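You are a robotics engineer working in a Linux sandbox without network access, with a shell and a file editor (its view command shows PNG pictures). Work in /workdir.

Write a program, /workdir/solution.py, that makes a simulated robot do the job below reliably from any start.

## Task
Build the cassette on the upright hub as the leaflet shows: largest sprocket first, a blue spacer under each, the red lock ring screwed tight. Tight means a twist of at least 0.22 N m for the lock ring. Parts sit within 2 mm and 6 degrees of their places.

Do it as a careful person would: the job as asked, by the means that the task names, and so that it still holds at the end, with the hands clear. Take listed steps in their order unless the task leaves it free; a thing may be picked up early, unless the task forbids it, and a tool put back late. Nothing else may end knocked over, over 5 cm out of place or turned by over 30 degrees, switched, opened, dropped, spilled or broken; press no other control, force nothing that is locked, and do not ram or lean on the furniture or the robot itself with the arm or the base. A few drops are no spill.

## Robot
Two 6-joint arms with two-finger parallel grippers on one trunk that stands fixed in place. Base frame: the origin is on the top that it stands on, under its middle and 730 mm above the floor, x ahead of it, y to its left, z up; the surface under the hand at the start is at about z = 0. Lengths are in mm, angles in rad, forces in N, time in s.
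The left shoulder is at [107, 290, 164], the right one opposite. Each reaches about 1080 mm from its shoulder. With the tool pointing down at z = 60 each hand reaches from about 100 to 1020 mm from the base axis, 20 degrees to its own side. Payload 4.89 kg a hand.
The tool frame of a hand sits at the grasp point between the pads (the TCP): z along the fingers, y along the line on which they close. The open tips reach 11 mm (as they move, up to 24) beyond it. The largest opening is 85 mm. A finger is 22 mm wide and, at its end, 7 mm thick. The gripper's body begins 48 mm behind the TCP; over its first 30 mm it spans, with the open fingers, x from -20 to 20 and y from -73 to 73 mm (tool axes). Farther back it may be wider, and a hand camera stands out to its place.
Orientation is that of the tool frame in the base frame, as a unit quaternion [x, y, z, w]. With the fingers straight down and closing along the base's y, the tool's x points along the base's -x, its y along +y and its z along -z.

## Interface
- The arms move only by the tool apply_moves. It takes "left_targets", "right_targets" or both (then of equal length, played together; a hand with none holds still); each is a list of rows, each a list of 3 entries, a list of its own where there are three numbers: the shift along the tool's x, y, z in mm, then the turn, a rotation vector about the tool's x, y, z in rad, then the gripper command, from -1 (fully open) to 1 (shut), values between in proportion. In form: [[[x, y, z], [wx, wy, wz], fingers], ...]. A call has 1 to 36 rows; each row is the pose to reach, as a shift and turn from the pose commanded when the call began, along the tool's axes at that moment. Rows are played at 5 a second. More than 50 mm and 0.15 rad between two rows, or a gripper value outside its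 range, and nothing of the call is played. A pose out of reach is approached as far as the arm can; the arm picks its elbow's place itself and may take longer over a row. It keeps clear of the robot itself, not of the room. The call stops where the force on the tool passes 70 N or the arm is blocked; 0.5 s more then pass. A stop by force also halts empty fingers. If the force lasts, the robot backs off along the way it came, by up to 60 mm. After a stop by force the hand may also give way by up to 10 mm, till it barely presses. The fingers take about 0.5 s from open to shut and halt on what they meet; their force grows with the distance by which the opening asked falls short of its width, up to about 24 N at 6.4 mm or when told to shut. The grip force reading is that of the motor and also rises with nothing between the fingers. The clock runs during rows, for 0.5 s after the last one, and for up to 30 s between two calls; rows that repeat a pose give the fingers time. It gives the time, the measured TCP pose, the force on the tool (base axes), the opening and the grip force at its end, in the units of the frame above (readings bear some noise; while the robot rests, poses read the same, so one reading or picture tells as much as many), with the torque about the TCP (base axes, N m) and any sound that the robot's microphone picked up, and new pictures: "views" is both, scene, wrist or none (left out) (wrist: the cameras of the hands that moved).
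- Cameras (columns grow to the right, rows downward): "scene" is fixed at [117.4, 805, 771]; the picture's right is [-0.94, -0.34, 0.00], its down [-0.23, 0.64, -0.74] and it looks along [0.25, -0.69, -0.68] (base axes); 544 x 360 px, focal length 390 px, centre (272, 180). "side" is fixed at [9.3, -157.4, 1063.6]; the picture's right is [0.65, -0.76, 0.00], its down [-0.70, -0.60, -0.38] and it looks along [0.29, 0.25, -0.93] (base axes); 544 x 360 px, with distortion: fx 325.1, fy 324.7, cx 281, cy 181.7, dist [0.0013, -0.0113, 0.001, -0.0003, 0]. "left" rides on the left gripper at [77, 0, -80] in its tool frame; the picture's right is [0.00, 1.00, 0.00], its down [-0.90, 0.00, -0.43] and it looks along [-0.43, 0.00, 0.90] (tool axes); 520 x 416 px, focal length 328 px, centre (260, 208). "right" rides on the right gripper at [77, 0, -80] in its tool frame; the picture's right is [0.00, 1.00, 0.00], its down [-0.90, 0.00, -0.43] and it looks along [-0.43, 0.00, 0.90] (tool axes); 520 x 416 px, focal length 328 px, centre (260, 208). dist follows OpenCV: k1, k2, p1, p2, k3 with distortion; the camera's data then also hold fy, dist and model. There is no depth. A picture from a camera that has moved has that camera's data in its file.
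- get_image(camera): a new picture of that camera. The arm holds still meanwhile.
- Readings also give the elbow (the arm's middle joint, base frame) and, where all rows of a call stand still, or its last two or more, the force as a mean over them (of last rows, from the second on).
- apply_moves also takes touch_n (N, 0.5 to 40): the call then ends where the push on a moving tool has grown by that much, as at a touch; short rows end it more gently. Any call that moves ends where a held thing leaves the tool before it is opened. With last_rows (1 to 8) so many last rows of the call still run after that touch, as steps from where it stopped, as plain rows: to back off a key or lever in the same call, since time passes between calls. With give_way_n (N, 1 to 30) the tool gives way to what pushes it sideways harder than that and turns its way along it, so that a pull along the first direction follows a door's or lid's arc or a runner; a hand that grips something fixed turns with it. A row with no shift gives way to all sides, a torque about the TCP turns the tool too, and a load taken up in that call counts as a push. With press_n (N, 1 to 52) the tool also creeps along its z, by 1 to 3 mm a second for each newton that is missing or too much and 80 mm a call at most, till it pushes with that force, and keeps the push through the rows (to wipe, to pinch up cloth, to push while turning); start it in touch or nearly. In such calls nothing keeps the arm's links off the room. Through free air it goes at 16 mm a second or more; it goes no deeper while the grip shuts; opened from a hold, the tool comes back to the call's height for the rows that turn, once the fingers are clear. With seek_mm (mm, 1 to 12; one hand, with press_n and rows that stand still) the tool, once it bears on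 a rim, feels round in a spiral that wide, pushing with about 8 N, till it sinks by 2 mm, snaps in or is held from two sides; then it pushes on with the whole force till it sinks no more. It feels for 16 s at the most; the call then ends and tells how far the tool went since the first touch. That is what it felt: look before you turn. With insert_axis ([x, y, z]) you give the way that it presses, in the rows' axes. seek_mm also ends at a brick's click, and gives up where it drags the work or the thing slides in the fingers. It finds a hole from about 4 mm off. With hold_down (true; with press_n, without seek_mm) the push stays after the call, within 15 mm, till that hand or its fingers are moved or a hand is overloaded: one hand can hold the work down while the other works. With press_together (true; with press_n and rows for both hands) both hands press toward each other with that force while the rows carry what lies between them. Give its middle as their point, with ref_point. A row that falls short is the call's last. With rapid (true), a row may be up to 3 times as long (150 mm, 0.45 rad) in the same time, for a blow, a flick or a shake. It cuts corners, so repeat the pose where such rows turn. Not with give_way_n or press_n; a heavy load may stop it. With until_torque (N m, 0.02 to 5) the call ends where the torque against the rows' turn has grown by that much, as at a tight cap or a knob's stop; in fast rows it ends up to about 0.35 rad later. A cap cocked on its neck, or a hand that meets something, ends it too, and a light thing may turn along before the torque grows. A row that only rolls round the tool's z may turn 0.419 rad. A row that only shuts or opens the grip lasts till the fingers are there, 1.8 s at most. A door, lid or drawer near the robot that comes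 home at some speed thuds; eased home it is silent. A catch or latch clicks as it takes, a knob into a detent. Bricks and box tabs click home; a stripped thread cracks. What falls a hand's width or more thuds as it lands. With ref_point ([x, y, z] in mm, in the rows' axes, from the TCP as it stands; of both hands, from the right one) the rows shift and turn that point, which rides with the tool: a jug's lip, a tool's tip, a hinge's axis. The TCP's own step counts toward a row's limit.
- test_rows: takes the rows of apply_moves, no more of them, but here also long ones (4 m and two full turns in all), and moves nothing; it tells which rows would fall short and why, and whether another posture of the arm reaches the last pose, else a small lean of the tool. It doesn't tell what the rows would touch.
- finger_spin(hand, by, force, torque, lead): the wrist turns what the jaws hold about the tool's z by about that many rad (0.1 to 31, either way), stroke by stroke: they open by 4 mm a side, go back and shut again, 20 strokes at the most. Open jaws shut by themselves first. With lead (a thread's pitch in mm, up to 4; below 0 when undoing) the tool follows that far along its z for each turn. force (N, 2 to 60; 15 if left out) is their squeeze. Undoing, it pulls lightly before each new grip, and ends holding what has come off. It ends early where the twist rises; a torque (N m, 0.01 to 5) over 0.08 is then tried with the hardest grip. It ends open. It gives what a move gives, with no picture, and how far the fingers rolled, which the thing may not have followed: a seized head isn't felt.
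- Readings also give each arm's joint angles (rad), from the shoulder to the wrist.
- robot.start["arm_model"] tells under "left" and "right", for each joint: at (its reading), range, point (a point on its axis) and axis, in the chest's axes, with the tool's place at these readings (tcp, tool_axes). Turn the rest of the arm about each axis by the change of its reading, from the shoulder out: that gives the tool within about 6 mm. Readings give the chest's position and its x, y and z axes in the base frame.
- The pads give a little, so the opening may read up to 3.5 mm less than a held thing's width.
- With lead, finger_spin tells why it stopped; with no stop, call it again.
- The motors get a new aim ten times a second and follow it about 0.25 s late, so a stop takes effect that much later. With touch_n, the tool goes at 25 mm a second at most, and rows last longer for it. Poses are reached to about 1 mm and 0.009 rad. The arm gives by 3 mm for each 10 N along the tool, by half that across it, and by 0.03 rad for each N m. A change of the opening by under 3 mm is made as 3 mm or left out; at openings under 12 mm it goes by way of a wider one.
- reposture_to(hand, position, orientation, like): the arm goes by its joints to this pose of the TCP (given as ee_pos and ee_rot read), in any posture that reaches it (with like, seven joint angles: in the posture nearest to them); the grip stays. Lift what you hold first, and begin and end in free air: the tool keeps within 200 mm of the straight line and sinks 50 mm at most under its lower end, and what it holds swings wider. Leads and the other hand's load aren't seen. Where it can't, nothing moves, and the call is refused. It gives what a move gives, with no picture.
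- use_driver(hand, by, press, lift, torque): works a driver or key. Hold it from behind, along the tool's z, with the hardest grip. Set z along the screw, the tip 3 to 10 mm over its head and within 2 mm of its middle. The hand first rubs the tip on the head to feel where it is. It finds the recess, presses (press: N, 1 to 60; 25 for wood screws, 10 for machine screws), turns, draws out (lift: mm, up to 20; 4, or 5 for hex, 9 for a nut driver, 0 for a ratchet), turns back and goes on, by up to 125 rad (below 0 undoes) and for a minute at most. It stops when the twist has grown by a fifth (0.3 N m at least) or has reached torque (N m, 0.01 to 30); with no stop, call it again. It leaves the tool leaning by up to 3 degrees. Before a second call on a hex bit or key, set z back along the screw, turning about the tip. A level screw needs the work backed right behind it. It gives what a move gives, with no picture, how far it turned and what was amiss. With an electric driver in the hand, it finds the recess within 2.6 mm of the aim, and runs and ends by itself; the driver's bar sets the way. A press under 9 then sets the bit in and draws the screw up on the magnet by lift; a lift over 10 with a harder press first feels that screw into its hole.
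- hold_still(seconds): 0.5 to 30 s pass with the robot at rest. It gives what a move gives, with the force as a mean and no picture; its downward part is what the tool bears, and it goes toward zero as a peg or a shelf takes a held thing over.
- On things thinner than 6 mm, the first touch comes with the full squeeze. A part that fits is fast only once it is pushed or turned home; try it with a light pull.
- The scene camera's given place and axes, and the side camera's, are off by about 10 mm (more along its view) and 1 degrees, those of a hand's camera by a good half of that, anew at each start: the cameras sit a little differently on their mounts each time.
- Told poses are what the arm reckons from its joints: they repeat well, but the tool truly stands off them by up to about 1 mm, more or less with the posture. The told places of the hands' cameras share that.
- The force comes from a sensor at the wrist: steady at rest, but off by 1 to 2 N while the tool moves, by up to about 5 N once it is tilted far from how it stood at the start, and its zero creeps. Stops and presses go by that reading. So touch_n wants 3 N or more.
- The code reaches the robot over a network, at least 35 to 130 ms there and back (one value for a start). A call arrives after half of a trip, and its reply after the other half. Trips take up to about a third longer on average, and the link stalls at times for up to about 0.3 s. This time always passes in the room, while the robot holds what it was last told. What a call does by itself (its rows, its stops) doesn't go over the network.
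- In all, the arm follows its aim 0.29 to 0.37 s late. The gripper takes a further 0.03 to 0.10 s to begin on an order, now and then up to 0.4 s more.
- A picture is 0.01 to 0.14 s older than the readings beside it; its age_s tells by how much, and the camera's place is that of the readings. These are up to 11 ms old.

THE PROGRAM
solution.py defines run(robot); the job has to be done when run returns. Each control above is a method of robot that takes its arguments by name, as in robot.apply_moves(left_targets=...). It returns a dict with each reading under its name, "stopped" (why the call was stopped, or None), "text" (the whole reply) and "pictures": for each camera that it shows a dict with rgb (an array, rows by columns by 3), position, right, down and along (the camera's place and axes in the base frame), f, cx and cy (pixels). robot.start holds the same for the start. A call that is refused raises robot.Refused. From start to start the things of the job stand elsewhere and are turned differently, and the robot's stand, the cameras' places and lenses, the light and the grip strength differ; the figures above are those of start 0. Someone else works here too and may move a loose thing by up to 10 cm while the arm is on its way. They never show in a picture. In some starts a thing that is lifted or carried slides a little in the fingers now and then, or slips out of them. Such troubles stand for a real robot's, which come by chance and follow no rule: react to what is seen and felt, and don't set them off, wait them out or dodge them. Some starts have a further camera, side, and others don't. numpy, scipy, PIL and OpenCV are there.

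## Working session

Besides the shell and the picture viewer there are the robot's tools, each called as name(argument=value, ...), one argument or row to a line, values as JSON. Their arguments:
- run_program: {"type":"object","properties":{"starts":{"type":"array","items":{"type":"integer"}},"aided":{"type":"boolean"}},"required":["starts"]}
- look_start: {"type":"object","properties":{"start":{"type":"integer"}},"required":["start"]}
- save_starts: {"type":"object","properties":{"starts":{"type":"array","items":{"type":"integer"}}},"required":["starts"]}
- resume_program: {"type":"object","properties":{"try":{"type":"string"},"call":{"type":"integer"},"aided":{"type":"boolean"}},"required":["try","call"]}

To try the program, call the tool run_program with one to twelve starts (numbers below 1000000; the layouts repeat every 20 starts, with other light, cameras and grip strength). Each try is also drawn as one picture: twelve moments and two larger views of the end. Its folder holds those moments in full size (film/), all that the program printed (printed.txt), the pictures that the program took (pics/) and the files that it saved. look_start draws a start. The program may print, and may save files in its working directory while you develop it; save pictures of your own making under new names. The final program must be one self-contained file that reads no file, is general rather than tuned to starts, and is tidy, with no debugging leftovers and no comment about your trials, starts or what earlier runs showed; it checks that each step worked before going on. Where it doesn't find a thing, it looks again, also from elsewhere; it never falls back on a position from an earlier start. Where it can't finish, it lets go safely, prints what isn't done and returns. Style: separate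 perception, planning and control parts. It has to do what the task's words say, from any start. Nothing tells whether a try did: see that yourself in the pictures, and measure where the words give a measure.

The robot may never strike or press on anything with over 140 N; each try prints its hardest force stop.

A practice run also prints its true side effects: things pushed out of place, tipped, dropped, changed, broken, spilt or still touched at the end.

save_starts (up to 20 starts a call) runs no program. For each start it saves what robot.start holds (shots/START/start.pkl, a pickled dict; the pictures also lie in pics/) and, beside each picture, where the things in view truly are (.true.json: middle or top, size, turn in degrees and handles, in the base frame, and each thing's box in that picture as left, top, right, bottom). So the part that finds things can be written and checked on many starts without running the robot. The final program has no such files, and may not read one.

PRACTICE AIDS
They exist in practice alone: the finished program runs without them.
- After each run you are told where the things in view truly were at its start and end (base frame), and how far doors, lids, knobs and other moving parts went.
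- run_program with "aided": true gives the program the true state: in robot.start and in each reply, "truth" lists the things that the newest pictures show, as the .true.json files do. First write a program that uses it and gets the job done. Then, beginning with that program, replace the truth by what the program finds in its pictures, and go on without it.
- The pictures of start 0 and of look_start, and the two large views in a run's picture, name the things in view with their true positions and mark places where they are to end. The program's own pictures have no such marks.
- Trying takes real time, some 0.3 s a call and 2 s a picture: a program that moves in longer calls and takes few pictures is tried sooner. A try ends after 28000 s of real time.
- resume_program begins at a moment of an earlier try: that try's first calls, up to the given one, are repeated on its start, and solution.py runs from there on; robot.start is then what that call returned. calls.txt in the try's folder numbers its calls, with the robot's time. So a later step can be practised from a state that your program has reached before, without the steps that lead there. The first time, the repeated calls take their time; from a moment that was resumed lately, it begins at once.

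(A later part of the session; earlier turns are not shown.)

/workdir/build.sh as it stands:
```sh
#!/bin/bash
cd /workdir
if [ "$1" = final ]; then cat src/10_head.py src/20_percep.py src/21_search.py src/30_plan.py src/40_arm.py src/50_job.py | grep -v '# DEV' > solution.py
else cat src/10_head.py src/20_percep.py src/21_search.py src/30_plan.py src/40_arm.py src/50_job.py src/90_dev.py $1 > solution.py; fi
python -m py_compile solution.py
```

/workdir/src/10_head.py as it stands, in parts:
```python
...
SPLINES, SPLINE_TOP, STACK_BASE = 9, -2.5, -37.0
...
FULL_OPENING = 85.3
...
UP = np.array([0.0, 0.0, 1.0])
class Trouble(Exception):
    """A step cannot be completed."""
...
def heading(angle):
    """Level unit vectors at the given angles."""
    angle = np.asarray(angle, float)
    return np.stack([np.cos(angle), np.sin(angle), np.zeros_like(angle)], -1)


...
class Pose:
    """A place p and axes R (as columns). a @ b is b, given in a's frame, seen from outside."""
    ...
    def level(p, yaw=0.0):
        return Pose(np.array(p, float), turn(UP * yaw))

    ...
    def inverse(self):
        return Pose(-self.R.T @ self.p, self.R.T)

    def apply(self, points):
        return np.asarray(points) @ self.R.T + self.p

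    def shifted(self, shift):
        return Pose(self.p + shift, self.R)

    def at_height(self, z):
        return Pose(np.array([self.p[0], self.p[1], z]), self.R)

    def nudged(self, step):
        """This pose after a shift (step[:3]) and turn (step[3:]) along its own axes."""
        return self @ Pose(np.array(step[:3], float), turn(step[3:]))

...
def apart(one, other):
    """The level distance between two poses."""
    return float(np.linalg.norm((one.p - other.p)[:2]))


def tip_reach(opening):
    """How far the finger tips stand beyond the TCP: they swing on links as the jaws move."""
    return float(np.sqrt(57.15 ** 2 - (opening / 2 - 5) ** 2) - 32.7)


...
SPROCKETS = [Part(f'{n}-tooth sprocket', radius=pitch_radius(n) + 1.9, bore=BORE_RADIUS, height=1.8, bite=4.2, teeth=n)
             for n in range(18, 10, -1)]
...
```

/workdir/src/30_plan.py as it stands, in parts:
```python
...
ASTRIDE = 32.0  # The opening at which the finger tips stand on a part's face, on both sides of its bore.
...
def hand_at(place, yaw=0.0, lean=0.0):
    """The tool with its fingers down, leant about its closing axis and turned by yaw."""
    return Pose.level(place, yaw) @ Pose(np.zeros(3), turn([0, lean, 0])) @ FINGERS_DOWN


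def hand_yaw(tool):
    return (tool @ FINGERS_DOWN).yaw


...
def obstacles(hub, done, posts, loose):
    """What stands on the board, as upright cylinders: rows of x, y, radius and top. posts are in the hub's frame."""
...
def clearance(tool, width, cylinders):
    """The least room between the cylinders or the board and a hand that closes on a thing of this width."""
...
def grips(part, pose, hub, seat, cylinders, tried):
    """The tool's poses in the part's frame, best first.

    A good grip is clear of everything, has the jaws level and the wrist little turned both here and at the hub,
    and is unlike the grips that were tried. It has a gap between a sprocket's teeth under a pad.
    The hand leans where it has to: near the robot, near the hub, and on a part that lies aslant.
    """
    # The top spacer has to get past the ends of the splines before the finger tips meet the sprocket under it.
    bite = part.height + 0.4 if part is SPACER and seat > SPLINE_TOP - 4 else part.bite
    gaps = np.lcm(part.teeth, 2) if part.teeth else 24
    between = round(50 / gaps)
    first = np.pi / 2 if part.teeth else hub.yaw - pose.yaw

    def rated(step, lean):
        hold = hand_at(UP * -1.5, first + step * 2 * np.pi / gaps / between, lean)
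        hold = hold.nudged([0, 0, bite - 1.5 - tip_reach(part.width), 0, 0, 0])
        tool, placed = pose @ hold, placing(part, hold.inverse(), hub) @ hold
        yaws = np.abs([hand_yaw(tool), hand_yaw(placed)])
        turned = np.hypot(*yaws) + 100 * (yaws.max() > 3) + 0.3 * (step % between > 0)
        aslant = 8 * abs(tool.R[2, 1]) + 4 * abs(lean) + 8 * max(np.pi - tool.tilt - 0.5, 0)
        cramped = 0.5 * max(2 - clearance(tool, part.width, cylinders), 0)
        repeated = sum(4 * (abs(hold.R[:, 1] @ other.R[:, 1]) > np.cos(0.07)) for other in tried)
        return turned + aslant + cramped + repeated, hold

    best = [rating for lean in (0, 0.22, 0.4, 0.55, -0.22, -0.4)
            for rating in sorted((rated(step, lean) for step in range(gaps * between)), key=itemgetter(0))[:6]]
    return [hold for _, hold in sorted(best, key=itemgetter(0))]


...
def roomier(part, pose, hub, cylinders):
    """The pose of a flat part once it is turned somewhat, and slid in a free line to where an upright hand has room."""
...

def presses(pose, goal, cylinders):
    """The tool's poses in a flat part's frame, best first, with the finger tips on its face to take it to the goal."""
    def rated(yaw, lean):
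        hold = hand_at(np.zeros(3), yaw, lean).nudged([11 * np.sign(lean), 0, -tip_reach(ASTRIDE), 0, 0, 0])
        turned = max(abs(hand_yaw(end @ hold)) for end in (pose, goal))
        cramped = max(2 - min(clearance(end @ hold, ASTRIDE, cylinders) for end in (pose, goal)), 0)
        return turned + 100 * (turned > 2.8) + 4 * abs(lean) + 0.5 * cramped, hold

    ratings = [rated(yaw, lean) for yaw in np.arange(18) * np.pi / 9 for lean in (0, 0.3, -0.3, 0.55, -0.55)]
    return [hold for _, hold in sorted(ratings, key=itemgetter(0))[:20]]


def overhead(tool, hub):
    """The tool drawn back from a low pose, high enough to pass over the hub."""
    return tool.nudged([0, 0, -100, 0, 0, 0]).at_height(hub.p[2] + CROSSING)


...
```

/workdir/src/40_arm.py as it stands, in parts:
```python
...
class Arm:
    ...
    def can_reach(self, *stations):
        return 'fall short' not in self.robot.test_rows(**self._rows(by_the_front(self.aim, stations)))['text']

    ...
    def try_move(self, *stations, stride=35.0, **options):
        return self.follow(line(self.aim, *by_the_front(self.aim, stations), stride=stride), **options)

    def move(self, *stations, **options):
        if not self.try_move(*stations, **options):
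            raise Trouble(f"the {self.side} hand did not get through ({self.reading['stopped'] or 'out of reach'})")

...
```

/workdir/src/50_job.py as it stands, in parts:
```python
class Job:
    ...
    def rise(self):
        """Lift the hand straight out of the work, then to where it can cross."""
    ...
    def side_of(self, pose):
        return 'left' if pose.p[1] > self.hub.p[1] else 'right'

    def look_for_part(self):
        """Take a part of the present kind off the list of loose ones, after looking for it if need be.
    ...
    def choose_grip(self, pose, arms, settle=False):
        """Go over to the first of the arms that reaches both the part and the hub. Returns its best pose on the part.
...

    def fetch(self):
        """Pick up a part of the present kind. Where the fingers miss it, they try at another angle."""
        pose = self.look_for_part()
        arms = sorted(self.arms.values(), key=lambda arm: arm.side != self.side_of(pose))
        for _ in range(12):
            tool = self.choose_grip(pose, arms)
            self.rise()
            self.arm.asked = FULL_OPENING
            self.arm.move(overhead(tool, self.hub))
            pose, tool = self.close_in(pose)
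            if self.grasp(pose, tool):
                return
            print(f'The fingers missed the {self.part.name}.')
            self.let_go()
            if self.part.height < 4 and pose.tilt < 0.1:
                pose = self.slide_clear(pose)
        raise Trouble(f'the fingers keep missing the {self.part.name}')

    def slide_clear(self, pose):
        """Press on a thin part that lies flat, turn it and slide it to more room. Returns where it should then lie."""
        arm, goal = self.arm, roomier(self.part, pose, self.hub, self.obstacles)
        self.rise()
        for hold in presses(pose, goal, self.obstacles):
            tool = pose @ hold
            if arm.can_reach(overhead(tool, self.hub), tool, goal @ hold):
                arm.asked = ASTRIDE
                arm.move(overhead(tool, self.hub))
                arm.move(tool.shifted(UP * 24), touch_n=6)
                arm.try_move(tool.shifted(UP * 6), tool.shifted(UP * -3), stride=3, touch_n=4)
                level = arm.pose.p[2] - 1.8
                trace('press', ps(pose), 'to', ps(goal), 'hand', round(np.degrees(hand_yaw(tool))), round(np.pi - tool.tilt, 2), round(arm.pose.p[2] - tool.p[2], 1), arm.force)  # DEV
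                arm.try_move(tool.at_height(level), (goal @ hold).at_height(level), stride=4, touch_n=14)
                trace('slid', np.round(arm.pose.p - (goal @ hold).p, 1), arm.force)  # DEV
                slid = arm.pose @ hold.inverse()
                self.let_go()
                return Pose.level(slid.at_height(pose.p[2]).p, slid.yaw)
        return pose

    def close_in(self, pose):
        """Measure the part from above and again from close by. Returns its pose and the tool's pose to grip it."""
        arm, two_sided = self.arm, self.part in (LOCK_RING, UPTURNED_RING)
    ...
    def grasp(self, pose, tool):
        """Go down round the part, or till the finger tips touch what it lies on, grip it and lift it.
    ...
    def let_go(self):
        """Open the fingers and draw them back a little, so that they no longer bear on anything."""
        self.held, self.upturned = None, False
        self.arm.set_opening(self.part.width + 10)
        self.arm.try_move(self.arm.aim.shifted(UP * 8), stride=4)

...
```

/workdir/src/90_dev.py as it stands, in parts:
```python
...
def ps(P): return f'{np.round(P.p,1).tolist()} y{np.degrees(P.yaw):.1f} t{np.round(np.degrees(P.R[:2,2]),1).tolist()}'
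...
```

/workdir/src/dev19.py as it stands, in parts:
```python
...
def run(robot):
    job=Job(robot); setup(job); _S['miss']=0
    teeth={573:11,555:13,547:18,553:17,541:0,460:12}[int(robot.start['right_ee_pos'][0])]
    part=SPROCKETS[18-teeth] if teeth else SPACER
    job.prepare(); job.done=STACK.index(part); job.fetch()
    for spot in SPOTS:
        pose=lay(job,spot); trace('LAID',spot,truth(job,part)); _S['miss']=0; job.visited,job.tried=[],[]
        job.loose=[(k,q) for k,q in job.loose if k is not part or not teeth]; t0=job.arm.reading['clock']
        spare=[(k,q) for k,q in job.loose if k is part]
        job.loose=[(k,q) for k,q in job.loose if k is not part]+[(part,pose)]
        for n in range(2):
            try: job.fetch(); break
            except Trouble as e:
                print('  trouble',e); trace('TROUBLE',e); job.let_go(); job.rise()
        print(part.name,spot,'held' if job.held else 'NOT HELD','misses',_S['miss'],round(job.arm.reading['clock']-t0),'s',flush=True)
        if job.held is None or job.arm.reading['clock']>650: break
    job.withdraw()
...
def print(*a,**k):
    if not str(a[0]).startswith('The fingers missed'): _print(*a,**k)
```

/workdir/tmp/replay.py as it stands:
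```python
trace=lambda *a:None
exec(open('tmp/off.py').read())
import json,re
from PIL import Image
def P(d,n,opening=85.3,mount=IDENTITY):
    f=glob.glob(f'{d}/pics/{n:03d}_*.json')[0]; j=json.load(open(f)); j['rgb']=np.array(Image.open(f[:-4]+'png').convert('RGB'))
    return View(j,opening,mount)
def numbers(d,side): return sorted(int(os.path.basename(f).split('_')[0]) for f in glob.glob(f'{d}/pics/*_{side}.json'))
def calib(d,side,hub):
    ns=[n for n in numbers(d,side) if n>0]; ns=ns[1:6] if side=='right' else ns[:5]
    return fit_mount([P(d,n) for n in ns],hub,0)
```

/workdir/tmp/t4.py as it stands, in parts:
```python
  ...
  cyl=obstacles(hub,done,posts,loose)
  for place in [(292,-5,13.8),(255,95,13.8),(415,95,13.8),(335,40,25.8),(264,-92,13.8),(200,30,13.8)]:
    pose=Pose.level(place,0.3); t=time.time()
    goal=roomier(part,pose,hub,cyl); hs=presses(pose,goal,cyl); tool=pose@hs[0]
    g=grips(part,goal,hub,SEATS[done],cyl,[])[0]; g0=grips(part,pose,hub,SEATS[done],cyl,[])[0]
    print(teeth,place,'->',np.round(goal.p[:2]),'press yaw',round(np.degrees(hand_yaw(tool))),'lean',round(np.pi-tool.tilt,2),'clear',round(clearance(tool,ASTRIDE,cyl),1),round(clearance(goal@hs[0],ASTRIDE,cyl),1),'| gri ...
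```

```bash
cd /workdir && export OMP_NUM_THREADS=1 && python - <<'E'
import re
p='src/30_plan.py'; s=open(p).read()
s=s.replace("""    and is unlike the grips that were tried. It has a gap between a sprocket's teeth under a pad.
""","""    and is unlike the grips that were tried. On a sprocket, the angles go by sixths of a spline.
""")
s=s.replace("""    gaps = np.lcm(part.teeth, 2) if part.teeth else 24
    between = round(50 / gaps)
    first = np.pi / 2 if part.teeth else hub.yaw - pose.yaw

    def rated(step, lean):
        hold = hand_at(UP * -1.5, first + step * 2 * np.pi / gaps / between, lean)
""","""    first, count = (0, 6 * SPLINES) if part.teeth else (hub.yaw - pose.yaw, 24)
    angles = first + np.arange(count) * 2 * np.pi / count

    def rated(angle, lean):
        hold = hand_at(UP * -1.5, angle, lean)
""")
s=s.replace(" + 100 * (yaws.max() > 3) + 0.3 * (step % between > 0)"," + 100 * (yaws.max() > 3)")
s=s.replace("sorted((rated(step, lean) for step in range(gaps * between)), key","sorted((rated(angle, lean) for angle in angles), key")
open(p,'w').write(s)
E
cat > tmp/t5.py <<'E'
exec(open('tmp/replay.py').read())
hub=Pose.level([335,95,132.8],-np.pi/2)
posts=[hub.inverse().apply([x,y,25.8]) for x,y in [(417,-40),(213,-145),(417,-250),(315,-145),(417,-145),(213,-40),(315,-250),(315,-40)]]
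part=SPROCKETS[-1]; cyl=obstacles(hub,15,posts,[])
pose=Pose.level([335.7,43.9,26.5],0)
for lean in (0,.3,-.3,.55,-.55,.7,-.7):
    print(lean,[round(clearance(pose@hand_at(np.zeros(3), yaw, lean).nudged([11 * np.sign(lean), 0, -tip_reach(ASTRIDE), 0, 0, 0]),ASTRIDE,cyl)) for yaw in np.arange(18)*np.pi/9])
E
python tmp/t5.py
```

```text
0 [-22, -27, -19, -12, -7, -7, -12, -18, -28, -22, -27, -19, -22, -18, -19, -22, -18, -28]
0.3 [-22, -22, -25, -21, -15, -15, -21, -23, -24, -22, -25, -24, -18, -11, -10, -17, -23, -25]
-0.3 [-22, -25, -24, -18, -11, -10, -17, -23, -25, -22, -22, -25, -21, -21, -22, -21, -23, -24]
0.55 [-22, -24, -24, -33, -25, -26, -33, -24, -24, -22, -23, -22, -15, -8, -8, -15, -22, -23]
-0.55 [-22, -23, -22, -15, -8, -8, -15, -22, -23, -22, -24, -24, -33, -25, -26, -33, -24, -24]
0.7 [-22, -26, -20, -31, -29, -30, -32, -20, -26, -22, -21, -21, -13, -6, -6, -13, -20, -20]
-0.7 [-22, -21, -21, -13, -6, -6, -13, -20, -20, -22, -26, -20, -31, -29, -30, -32, -20, -26]
```

```bash
cd /workdir && grep -n -A16 -E "def (is_hemmed_in|dragging|drag_out)" old/solution_run045.py | cut -c1-130; grep -n -B2 -A3 "is_hemmed_in(" old/solution_run045.py | tail -8; grep -h -E "drag" -A4 runs/044*/trace.txt | cut -c1-140 | head -40; grep -h "pick 13" runs/043_start3[13]/trace.txt | awk '{print $7,$8,$9,$11,$12}' | uniq | head
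```

```text
799:def is_hemmed_in(part, pose, hub):
800-    """Whether a thin part lies flat on the plate, too near the hub for the upright hand that it then needs."""
801-    return part.height < 4 and pose.tilt < 0.1 and apart(pose, hub) < 72
802-
803-
804:def dragging(part, pose, hub):
805-    """The tool's pose with a corner of the shut fingers in a part's bore, and the shift that draws it off the hub."""
806-    local = hub.inverse().apply(pose.p)
807-    outward = np.arctan2(*(pose.p - hub.p)[1::-1])
808-    corner = np.r_[pose.p[:2], BOARD_TOP + PLATE_THICKNESS] + (part.bore - 4.5) * heading(outward)
809-    tool = hand_at(corner, np.clip(wrap(outward + np.pi), -3, 3), -0.4).nudged([-11, 0, -tip_reach(0), 0, 0, 0])
810-    return tool, hub.R[:, 0] * (np.copysign(np.sqrt(95 ** 2 - local[1] ** 2), local[0]) - local[0])
811-
812-
813-def overhead(tool, hub):
814-    """The tool drawn back from a low pose, high enough to pass over the hub."""
815-    return tool.nudged([0, 0, -100, 0, 0, 0]).at_height(hub.p[2] + CROSSING)
816-
817-
818-def ring_hold(yaw=0.0):
819-    """The tool's pose in the lock ring's frame, with the fingers round its head and clear of what is under that."""
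820-    return hand_at(UP * (tip_reach(LOCK_RING.width) - 4.3), yaw)
--
1172:    def drag_out(self, pose):
1173-        """Hook the finger tips into the bore of a part that lies on the plate, and draw it toward the plate's end."""
1174-        self.use(self.arms[self.side_of(pose)])
1175-        self.rise()
1176-        arm, (tool, shift) = self.arm, dragging(self.part, pose, self.hub)
1177-        arm.asked = 0
1178-        arm.move(overhead(tool, self.hub).shifted(shift))
1179-        arm.move(tool.shifted(shift + UP * 30), tool.shifted(UP * 8), stride=10, touch_n=6)
1180-        arm.try_move(tool.shifted(UP * -2), stride=1.5, touch_n=4)
1181-        arm.try_move(arm.pose.shifted(shift), stride=4, touch_n=9)
1182-
1183-    def close_in(self, pose):
1184-        """Measure the part from above and again from close by. Returns its pose and the tool's pose to grip it."""
1185-        views = [self.arm.look()]
1186-        pose = see_nearby(views[0], self.part, pose)
1187-        for looks in range(4):
1188-            if pose and self.part in (LOCK_RING, UPTURNED_RING):
802-
--
1156-        arms = sorted(self.arms.values(), key=lambda arm: arm.side != self.side_of(pose))
1157-        for _ in range(12):
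1158:            if is_hemmed_in(self.part, pose, self.hub):
1159-                self.drag_out(pose)
1160-                raise Trouble(f'the {self.part.name} had to be drawn away from the hub first')
1161-            tool = self.choose_grip(pose, arms)
[238 #1 v33] dragged [ 0.7 26.  -0.9] [ 0.5 -0.5 -0.5]
[238 #1 v33] TROUBLE the 18-tooth sprocket had to be drawn away from the hub first
[250 #1 v35] hub [335.1, 94.7, 132.7] y-89.8 t[0.0, 0.0] [48 36 48 48 72] [37 19 48 20 52]
[250 #1 v35] on hub [-0.0, -0.5, -35.8] y-0.7 t[-1.3, -6.7] want -32.2 [[108  26]] [[33 17]]
[250 #1 v35] on hub [0.1, 0.1, 4.4] y0.9 t[7.9, -3.9] want -32.2 [[105  27]] [[41 19]]
[212.8, -40.2, 25.0] t[0.0, 0.0]
[365.7, 50.2, 26.3] t[0.0, 0.0]
[365.5, 50.7, 26.6] t[0.0, 0.0]
[366.0, 50.2, 27.2] t[0.0, 0.0]
[364.8, 50.3, 26.9] t[0.0, 0.0]
[364.9, 50.7, 27.0] t[0.0, 0.0]
[364.2, 50.2, 27.1] t[0.0, 0.0]
[363.2, 50.2, 28.3] t[0.0, 0.0]
[356.2, 52.7, 28.0] t[0.0, 0.0]
[353.8, 55.1, 27.5] t[0.0, 0.0]
```

```bash
cd /workdir && export OMP_NUM_THREADS=1 && python - <<'E'
p='src/30_plan.py'; s=open(p).read()
a=s.index('def presses('); b=s.index('def overhead(')
s=s[:a]+'''def presses(part, pose, goal, cylinders):
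    """The tool's poses in a flat part's frame, best first, with the finger tips on its face to take it to the goal.

    Where room is short the hand stands off the middle toward one side, and leans to that side too.
    """
    def rated(yaw, side, lean):
        hold = hand_at(heading(yaw) * side * (part.radius - 11), yaw, side * lean)
        hold = hold.nudged([11 * np.sign(side * lean), 0, -tip_reach(ASTRIDE), 0, 0, 0])
        turned = max(abs(hand_yaw(end @ hold)) for end in (pose, goal))
        cramped = max(2 - min(clearance(end @ hold, ASTRIDE, cylinders) for end in (pose, goal)), 0)
        return turned + 100 * (turned > 2.8) + abs(side) + 4 * lean + cramped, hold

    stances = [(0, 0), *product((-1, 1), (0, 0.15, 0.35, 0.55))]
    ratings = [rated(yaw, *stance) for yaw in np.arange(18) * np.pi / 9 for stance in stances]
    return [hold for _, hold in sorted(ratings, key=itemgetter(0))[:30]]


'''+s[b:]
open(p,'w').write(s)
p='src/50_job.py'; s=open(p).read()
a=s.index('    def fetch('); b=s.index('    def close_in(')
s=s[:a]+'''    def fetch(self):
        """Pick up a part of the present kind. Where the fingers miss it, they try at another angle.

        A thin part that lies flat needs an upright hand, so it is first slid away from the hub if it is too near.
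        """
        pose = self.look_for_part()
        arms = sorted(self.arms.values(), key=lambda arm: arm.side != self.side_of(pose))
        for misses in range(12):
            if self.part.height < 4 and pose.tilt < 0.1 and (misses or apart(pose, self.hub) < 65):
                pose = self.slide_clear(pose)
            tool = self.choose_grip(pose, arms)
            self.rise()
            self.arm.asked = FULL_OPENING
            self.arm.move(overhead(tool, self.hub))
            pose, tool = self.close_in(pose)
            if self.grasp(pose, tool):
                return
            print(f'The fingers missed the {self.part.name}.')
            self.let_go()
        raise Trouble(f'the fingers keep missing the {self.part.name}')

    def slide_clear(self, pose):
        """Press on a thin part that lies flat, turn it and slide it to more room. Returns where it should then lie."""
        arm, goal = self.arm, roomier(self.part, pose, self.hub, self.obstacles)
        self.rise()
        hold = next((hold for hold in presses(self.part, pose, goal, self.obstacles)
                     if arm.can_reach(overhead(pose @ hold, self.hub), pose @ hold, goal @ hold)), None)
        if hold is None:
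            return pose
        tool, arm.asked = pose @ hold, ASTRIDE
        arm.move(overhead(tool, self.hub))
        arm.move(tool.shifted(UP * 24), touch_n=6)
        arm.try_move(tool.shifted(UP * 6), tool.shifted(UP * -5), stride=3, touch_n=4)
        level = arm.pose.p[2] - 1.8
        trace('press', ps(pose), 'to', ps(goal), 'hand', round(np.degrees(hand_yaw(tool))), round(np.pi - tool.tilt, 2), np.round(hold.p[:2]), round(arm.pose.p[2] - tool.p[2], 1), arm.force)  # DEV
        if level < tool.p[2] + 2.5:
            arm.try_move(tool.at_height(level), (goal @ hold).at_height(level), stride=4, touch_n=14)
            trace('slid', np.round(arm.pose.p - (goal @ hold).p, 1), arm.force)  # DEV
        slid = arm.pose @ hold.inverse()
        arm.try_move(arm.aim.shifted(UP * 8), stride=4)
        return Pose.level(slid.at_height(pose.p[2]).p, slid.yaw)

'''+s[b:]
open(p,'w').write(s)
s=open('tmp/t4.py').read().replace('presses(pose','presses(part,pose').replace("(335,40,25.8)","(335,44,25.8),(354,55,25.8),(320,145,25.8),(375,95,25.8)").replace("'lean',round(np.pi-tool.tilt,2),","'lean',round(np.pi-tool.tilt,2),np.round(tool.p-pose.p)[:2],")
open('tmp/t4.py','w').write(s)
E
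python tmp/t4.py
```

```text
11 (292, -5, 13.8) -> [240.  25.] press yaw 97 lean 0.0 [0. 0.] clear 8.7 8.3 | grip before lean 0.0 3.4 after 0.0 6.6 0.45
11 (255, 95, 13.8) -> [231. 101.] press yaw -23 lean 0.0 [0. 0.] clear 4.2 22.8 | grip before lean 0.0 2.1 after 0.0 7.9 0.45
11 (415, 95, 13.8) -> [440.  95.] press yaw -143 lean 0.0 [11.  8.] clear 11.0 2.5 | grip before lean 0.0 2.2 after 0.0 2.7 0.45
11 (335, 44, 25.8) -> [362.  -4.] press yaw 97 lean 0.15 [ 1. -6.] clear 1.8 5.1 | grip before lean 0.22 -4.7 after 0.0 4.9 0.46
11 (354, 55, 25.8) -> [370.  -3.] press yaw -63 lean 0.55 [  7. -14.] clear 1.1 7.6 | grip before lean 0.22 -4.8 after 0.0 2.5 0.47
11 (320, 145, 25.8) -> [334. 198.] press yaw -63 lean 0.15 [-3.  5.] clear 1.8 4.2 | grip before lean 0.22 -4.7 after 0.0 3.7 0.43
11 (375, 95, 25.8) -> [435.  95.] press yaw -3 lean 0.55 [16. -1.] clear -3.1 24.8 | grip before lean 0.55 -4.6 after 0.0 7.1 0.47
11 (264, -92, 13.8) -> [264. -92.] press yaw -23 lean 0.0 [0. 0.] clear 15.2 20.4 | grip before lean 0.0 8.1 after 0.0 8.4 0.48
11 (200, 30, 13.8) -> [200.  30.] press yaw -23 lean 0.0 [0. 0.] clear 18.2 19.5 | grip before lean 0.0 18.1 after 0.0 26.5 0.46
13 (292, -5, 13.8) -> [240.  25.] press yaw 97 lean 0.0 [0. 0.] clear 2.3 8.3 | grip before lean 0.0 4.0 after 0.0 5.6 0.46
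13 (255, 95, 13.8) -> [231. 101.] press yaw -23 lean 0.0 [0. 0.] clear 4.2 22.8 | grip before lean 0.0 2.1 after 0.0 7.9 0.48
13 (415, 95, 13.8) -> [440.  95.] press yaw -143 lean 0.0 [14. 11.] clear 14.0 5.9 | grip before lean 0.0 2.2 after 0.0 2.7 0.48
13 (335, 44, 25.8) -> [362.  -4.] press yaw 77 lean 0.0 [ -4. -17.] clear 1.8 4.0 | grip before lean 0.22 -4.7 after 0.0 2.5 0.5
13 (354, 55, 25.8) -> [406.  25.] press yaw -63 lean 0.55 [  9. -18.] clear 1.8 15.9 | grip before lean 0.22 -4.7 after 0.0 4.9 0.49
13 (320, 145, 25.8) -> [334. 198.] press yaw -63 lean 0.0 [-8. 16.] clear 1.8 7.6 | grip before lean 0.22 -4.7 after 0.0 4.1 0.48
13 (375, 95, 25.8) -> [435.  95.] press yaw -3 lean 0.55 [20. -1.] clear 0.6 31.4 | grip before lean 0.22 -6.4 after 0.0 7.1 0.49
13 (264, -92, 13.8) -> [264. -92.] press yaw -23 lean 0.0 [0. 0.] clear 13.7 20.4 | grip before lean 0.0 5.6 after 0.0 6.2 0.49
13 (200, 30, 13.8) -> [200.  30.] press yaw -23 lean 0.0 [0. 0.] clear 18.2 19.5 | grip before lean 0.0 15.5 after 0.0 25.9 0.5
18 (292, -5, 13.8) -> [240.  25.] press yaw -63 lean 0.0 [0. 0.] clear 1.8 8.0 | grip before lean 0.0 4.5 after 0.0 2.1 0.5
18 (255, 95, 13.8) -> [226. 103.] press yaw -23 lean 0.0 [0. 0.] clear 7.4 36.5 | grip before lean 0.0 9.7 after 0.0 36.5 0.46
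18 (415, 95, 13.8) -> [445.  95.] press yaw -143 lean 0.0 [0. 0.] clear 3.8 5.3 | grip before lean 0.55 9.3 after 0.0 2.1 0.49
18 (335, 44, 25.8) -> [370.   9.] press yaw 37 lean 0.0 [-22. -17.] clear 1.8 4.4 | grip before lean 0.22 -4.7 after 0.0 5.1 0.49
18 (354, 55, 25.8) -> [402.  27.] press yaw 57 lean 0.0 [-15. -23.] clear 1.8 5.0 | grip before lean 0.22 -3.7 after 0.0 0.3 0.48
18 (320, 145, 25.8) -> [334. 198.] press yaw -23 lean 0.0 [-25.  11.] clear 1.8 1.8 | grip before lean 0.22 -2.4 after 0.0 3.9 0.46
18 (375, 95, 25.8) -> [435.  95.] press yaw -23 lean 0.55 [ 28. -12.] clear 3.8 54.3 | grip before lean 0.22 -6.4 after 0.0 4.8 0.5
18 (264, -92, 13.8) -> [266. -88.] press yaw -23 lean 0.0 [0. 0.] clear 7.9 10.3 | grip before lean 0.0 3.9 after 0.0 5.3 0.52
18 (200, 30, 13.8) -> [204.  44.] press yaw -23 lean 0.0 [0. 0.] clear 10.2 23.5 | grip before lean 0.0 6.3 after 0.0 3.8 0.53
```

```bash
cd /workdir && sed -i 's/^SPOTS=.*/SPOTS=[(200,30,12),(335,42,24),(290,-5,12),(362,52,24),(415,95,12),(264,-92,12),(255,95,12),(325,150,24)]/; s/>650: break/>800: break/' src/dev19.py && ./build.sh src/dev19.py
```

```text
(no output)
```

run_program(
  starts=[0,1,3,5],
  aided=true,
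)

```text
start 0: the program ran to its end; ended at 1067 s after 605 calls; force stops 0; side effects: none; picture: runs/049_start0/film.png
truly, at the start (base frame, mm): cassette spacer middle [220.0, 235.0, 26.0], turned -90.0 degrees; eighteen tooth sprocket middle [417.0, -40.0, 25.0], turned -90.0 degrees; cassette spacer middle [220.0, 325.0, 26.0], turned -90.0 degrees; seventeen tooth sprocket middle [213.0, -145.0, 25.0], turned -73.0 degrees; cassette spacer middle [220.0, 415.0, 26.0], turned -90.0 degrees; sixteen tooth sprocket middle [417.0, -250.0, 25.0], turned -56.0 degrees; cassette spacer middle [315.0, 235.0, 26.0], turned -90.0 degrees; fifteen tooth sprocket middle [315.0, -145.0, 25.0], turned -39.0 degrees; cassette spacer middle [315.0, 325.0, 26.0], turned -90.0 degrees; fourteen tooth sprocket middle [417.0, -145.0, 25.0], turned -22.0 degrees; cassette spacer middle [315.0, 415.0, 26.0], turned -90.0 degrees; thirteen tooth sprocket middle [213.0, -40.0, 25.0], turned -5.0 degrees; cassette spacer middle [410.0, 235.0, 26.0], turned -90.0 degrees; twelve tooth sprocket middle [315.0, -250.0, 25.0], turned 12.0 degrees; cassette spacer middle [410.0, 325.0, 26.0], turned -90.0 degrees; eleven tooth sprocket middle [315.0, -40.0, 25.0], turned 29.0 degrees
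truly, at the end (base frame, mm): cassette spacer middle [220.0, 235.0, 26.0], turned -90.0 degrees; eighteen tooth sprocket middle [416.0, -41.0, 25.0], turned -98.0 degrees; cassette spacer middle [220.0, 325.0, 26.0], turned -90.0 degrees; seventeen tooth sprocket middle [213.0, -145.0, 25.0], turned -73.0 degrees; cassette spacer middle [220.0, 415.0, 26.0], turned -90.0 degrees; sixteen tooth sprocket middle [417.0, -250.0, 25.0], turned -56.0 degrees; cassette spacer middle [315.0, 235.0, 26.0], turned -90.0 degrees; fifteen tooth sprocket middle [315.0, -145.0, 25.0], turned -39.0 degrees; cassette spacer middle [315.0, 325.0, 26.0], turned -90.0 degrees; fourteen tooth sprocket middle [417.0, -145.0, 25.0], turned -22.0 degrees; cassette spacer middle [315.0, 415.0, 26.0], turned -90.0 degrees; thirteen tooth sprocket middle [217.0, -44.0, 25.0], turned -1.0 degrees; cassette spacer middle [410.0, 235.0, 26.0], turned -90.0 degrees; twelve tooth sprocket middle [315.0, -250.0, 25.0], turned 12.0 degrees; cassette spacer middle [410.0, 325.0, 26.0], turned -90.0 degrees; eleven tooth sprocket middle [215.0, 95.0, 13.0], turned -90.0 degrees
11-tooth sprocket (200, 30, 12) held misses 4 171 s
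11-tooth sprocket (335, 42, 24) held misses 1 67 s
11-tooth sprocket (290, -5, 12) held misses 1 67 s
  trouble the 11-tooth sprocket is not where it was
11-tooth sprocket (362, 52, 24) held misses 1 62 s
11-tooth sprocket (415, 95, 12) held misses 5 232 s
11-tooth sprocket (264, -92, 12) held misses 6 248 s

start 1: the program ran to its end; ended at 661 s after 461 calls; force stops 0; side effects: none; picture: runs/049_start1/film.png
truly, at the start (base frame, mm): cassette spacer middle [220.0, 235.0, 26.0], turned -90.0 degrees; eighteen tooth sprocket middle [417.0, -40.0, 25.0], turned -90.0 degrees; cassette spacer middle [220.0, 325.0, 26.0], turned -90.0 degrees; seventeen tooth sprocket middle [213.0, -145.0, 25.0], turned -73.0 degrees; cassette spacer middle [220.0, 415.0, 26.0], turned -90.0 degrees; sixteen tooth sprocket middle [417.0, -250.0, 25.0], turned -56.0 degrees; cassette spacer middle [315.0, 235.0, 26.0], turned -90.0 degrees; fifteen tooth sprocket middle [315.0, -145.0, 25.0], turned -39.0 degrees; cassette spacer middle [315.0, 325.0, 26.0], turned -90.0 degrees; fourteen tooth sprocket middle [417.0, -145.0, 25.0], turned -22.0 degrees; cassette spacer middle [315.0, 415.0, 26.0], turned -90.0 degrees; thirteen tooth sprocket middle [213.0, -40.0, 25.0], turned -5.0 degrees; cassette spacer middle [410.0, 235.0, 26.0], turned -90.0 degrees; twelve tooth sprocket middle [315.0, -250.0, 25.0], turned 12.0 degrees; cassette spacer middle [410.0, 325.0, 26.0], turned -90.0 degrees; eleven tooth sprocket middle [315.0, -40.0, 25.0], turned 29.0 degrees
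truly, at the end (base frame, mm): cassette spacer middle [220.0, 235.0, 26.0], turned -90.0 degrees; eighteen tooth sprocket middle [417.0, -40.0, 25.0], turned -90.0 degrees; cassette spacer middle [220.0, 325.0, 26.0], turned -90.0 degrees; seventeen tooth sprocket middle [213.0, -145.0, 25.0], turned -73.0 degrees; cassette spacer middle [220.0, 415.0, 26.0], turned -90.0 degrees; sixteen tooth sprocket middle [417.0, -250.0, 25.0], turned -56.0 degrees; cassette spacer middle [315.0, 235.0, 26.0], turned -90.0 degrees; fifteen tooth sprocket middle [315.0, -145.0, 25.0], turned -39.0 degrees; cassette spacer middle [315.0, 325.0, 26.0], turned -90.0 degrees; fourteen tooth sprocket middle [417.0, -145.0, 25.0], turned -22.0 degrees; cassette spacer middle [315.0, 415.0, 26.0], turned -90.0 degrees; thirteen tooth sprocket middle [216.0, 94.0, 13.0], turned -91.0 degrees; cassette spacer middle [410.0, 235.0, 26.0], turned -90.0 degrees; twelve tooth sprocket middle [315.0, -250.0, 25.0], turned 12.0 degrees; cassette spacer middle [410.0, 325.0, 26.0], turned -90.0 degrees; eleven tooth sprocket middle [315.0, -40.0, 25.0], turned 29.0 degrees
13-tooth sprocket (200, 30, 12) held misses 0 19 s
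  trouble the 13-tooth sprocket is not where it was
13-tooth sprocket (335, 42, 24) held misses 1 55 s
13-tooth sprocket (290, -5, 12) held misses 0 18 s
13-tooth sprocket (362, 52, 24) held misses 1 30 s
  trouble the 13-tooth sprocket lies out of reach
13-tooth sprocket (415, 95, 12) held misses 1 149 s
13-tooth sprocket (264, -92, 12) held misses 1 54 s
13-tooth sprocket (255, 95, 12) held misses 1 54 s
13-tooth sprocket (325, 150, 24) held misses 1 41 s

start 3: the program crashed; ended at 377 s after 236 calls; force stops 0; side effects: none; picture: runs/049_start3/film.png
truly, at the start (base frame, mm): cassette spacer middle [220.0, 235.0, 26.0], turned -90.0 degrees; eighteen tooth sprocket middle [417.0, -40.0, 25.0], turned -90.0 degrees; cassette spacer middle [220.0, 325.0, 26.0], turned -90.0 degrees; seventeen tooth sprocket middle [213.0, -145.0, 25.0], turned -73.0 degrees; cassette spacer middle [220.0, 415.0, 26.0], turned -90.0 degrees; sixteen tooth sprocket middle [417.0, -250.0, 25.0], turned -56.0 degrees; cassette spacer middle [315.0, 235.0, 26.0], turned -90.0 degrees; fifteen tooth sprocket middle [315.0, -145.0, 25.0], turned -39.0 degrees; cassette spacer middle [315.0, 325.0, 26.0], turned -90.0 degrees; fourteen tooth sprocket middle [417.0, -145.0, 25.0], turned -22.0 degrees; cassette spacer middle [315.0, 415.0, 26.0], turned -90.0 degrees; thirteen tooth sprocket middle [213.0, -40.0, 25.0], turned -5.0 degrees; cassette spacer middle [410.0, 235.0, 26.0], turned -90.0 degrees; twelve tooth sprocket middle [315.0, -250.0, 25.0], turned 12.0 degrees; cassette spacer middle [410.0, 325.0, 26.0], turned -90.0 degrees; eleven tooth sprocket middle [315.0, -40.0, 25.0], turned 29.0 degrees
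truly, at the end (base frame, mm): cassette spacer middle [220.0, 235.0, 26.0], turned -90.0 degrees; eighteen tooth sprocket middle [273.0, 10.0, 23.0], turned 86.0 degrees; cassette spacer middle [220.0, 325.0, 26.0], turned -90.0 degrees; seventeen tooth sprocket middle [213.0, -145.0, 25.0], turned -73.0 degrees; cassette spacer middle [220.0, 415.0, 26.0], turned -90.0 degrees; sixteen tooth sprocket middle [417.0, -250.0, 25.0], turned -56.0 degrees; cassette spacer middle [315.0, 235.0, 26.0], turned -90.0 degrees; fifteen tooth sprocket middle [315.0, -145.0, 25.0], turned -39.0 degrees; cassette spacer middle [315.0, 325.0, 26.0], turned -90.0 degrees; fourteen tooth sprocket middle [417.0, -145.0, 25.0], turned -22.0 degrees; cassette spacer middle [315.0, 415.0, 26.0], turned -90.0 degrees; thirteen tooth sprocket middle [213.0, -41.0, 25.0], turned -5.0 degrees; cassette spacer middle [410.0, 235.0, 26.0], turned -90.0 degrees; twelve tooth sprocket middle [315.0, -250.0, 25.0], turned 12.0 degrees; cassette spacer middle [410.0, 325.0, 26.0], turned -90.0 degrees; eleven tooth sprocket middle [312.0, -51.0, 23.0], turned 25.0 degrees
18-tooth sprocket (200, 30, 12) held misses 3 125 s
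18-tooth sprocket (335, 42, 24) held misses 1 81 s
18-tooth sprocket (290, -5, 12) held misses 0 20 s
Traceback (most recent call last):
  File "solution.py", line 1564, in run
    pose=lay(job,spot); trace('LAID',spot,truth(job,part)); _S['miss']=0; job.visited,job.tried=[],[]
  File "solution.py", line 1554, in lay
    arm.move(overhead(tool,job.hub)); arm.try_move(tool.shifted(UP*45),tool,stride=6,touch_n=4)
    ~~~~~~~~^^^^^^^^^^^^^^^^^^^^^^^^
  File "solution.py", line 978, in move
    raise Trouble(f"the {self.side} hand did not get through ({self.reading['stopped'] or 'out of reach'})")
<run_path>.Trouble: the right hand did not get through (stopped in row 9 (right hand): the held thing left the tool; the commanded pose is now the measured one)

start 5: the program ran to its end; ended at 1078 s after 596 calls; force stops 0; side effects: none; picture: runs/049_start5/film.png
truly, at the start (base frame, mm): cassette spacer middle [220.0, 235.0, 26.0], turned -90.0 degrees; eighteen tooth sprocket middle [417.0, -40.0, 25.0], turned -90.0 degrees; cassette spacer middle [220.0, 325.0, 26.0], turned -90.0 degrees; seventeen tooth sprocket middle [213.0, -145.0, 25.0], turned -73.0 degrees; cassette spacer middle [220.0, 415.0, 26.0], turned -90.0 degrees; sixteen tooth sprocket middle [417.0, -250.0, 25.0], turned -56.0 degrees; cassette spacer middle [315.0, 235.0, 26.0], turned -90.0 degrees; fifteen tooth sprocket middle [315.0, -145.0, 25.0], turned -39.0 degrees; cassette spacer middle [315.0, 325.0, 26.0], turned -90.0 degrees; fourteen tooth sprocket middle [417.0, -145.0, 25.0], turned -22.0 degrees; cassette spacer middle [315.0, 415.0, 26.0], turned -90.0 degrees; thirteen tooth sprocket middle [213.0, -40.0, 25.0], turned -5.0 degrees; twelve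 tooth sprocket middle [315.0, -250.0, 25.0], turned 12.0 degrees; cassette spacer middle [410.0, 325.0, 26.0], turned -90.0 degrees; eleven tooth sprocket middle [315.0, -40.0, 25.0], turned 29.0 degrees; lock ring middle [401.0, 499.0, 15.0], turned 137.0 degrees
truly, at the end (base frame, mm): cassette spacer middle [220.0, 235.0, 26.0], turned -90.0 degrees; eighteen tooth sprocket middle [417.0, -40.0, 25.0], turned -90.0 degrees; cassette spacer middle [220.0, 325.0, 26.0], turned -90.0 degrees; seventeen tooth sprocket middle [463.0, 52.0, 13.0], turned -147.0 degrees; cassette spacer middle [220.0, 415.0, 26.0], turned -90.0 degrees; sixteen tooth sprocket middle [417.0, -250.0, 25.0], turned -56.0 degrees; cassette spacer middle [315.0, 235.0, 26.0], turned -90.0 degrees; fifteen tooth sprocket middle [315.0, -145.0, 25.0], turned -39.0 degrees; cassette spacer middle [315.0, 325.0, 26.0], turned -90.0 degrees; fourteen tooth sprocket middle [417.0, -145.0, 25.0], turned -22.0 degrees; cassette spacer middle [315.0, 415.0, 26.0], turned -90.0 degrees; thirteen tooth sprocket middle [213.0, -40.0, 25.0], turned -5.0 degrees; cassette spacer middle [410.0, 235.0, 26.0], turned -90.0 degrees; twelve tooth sprocket middle [315.0, -250.0, 25.0], turned 12.0 degrees; cassette spacer middle [410.0, 325.0, 26.0], turned -90.0 degrees; eleven tooth sprocket middle [315.0, -41.0, 25.0], turned 45.0 degrees
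  trouble the right hand did not get through (stopped in row 4 (right hand): the held thing left the tool; the commanded pose is now the measured one)
17-tooth sprocket (200, 30, 12) held misses 6 284 s
17-tooth sprocket (335, 42, 24) held misses 1 36 s
17-tooth sprocket (290, -5, 12) held misses 0 17 s
  trouble the right hand did not get through (out of reach)
  trouble the fingers keep missing the 17-tooth sprocket
17-tooth sprocket (362, 52, 24) NOT HELD misses 12 564 s
```

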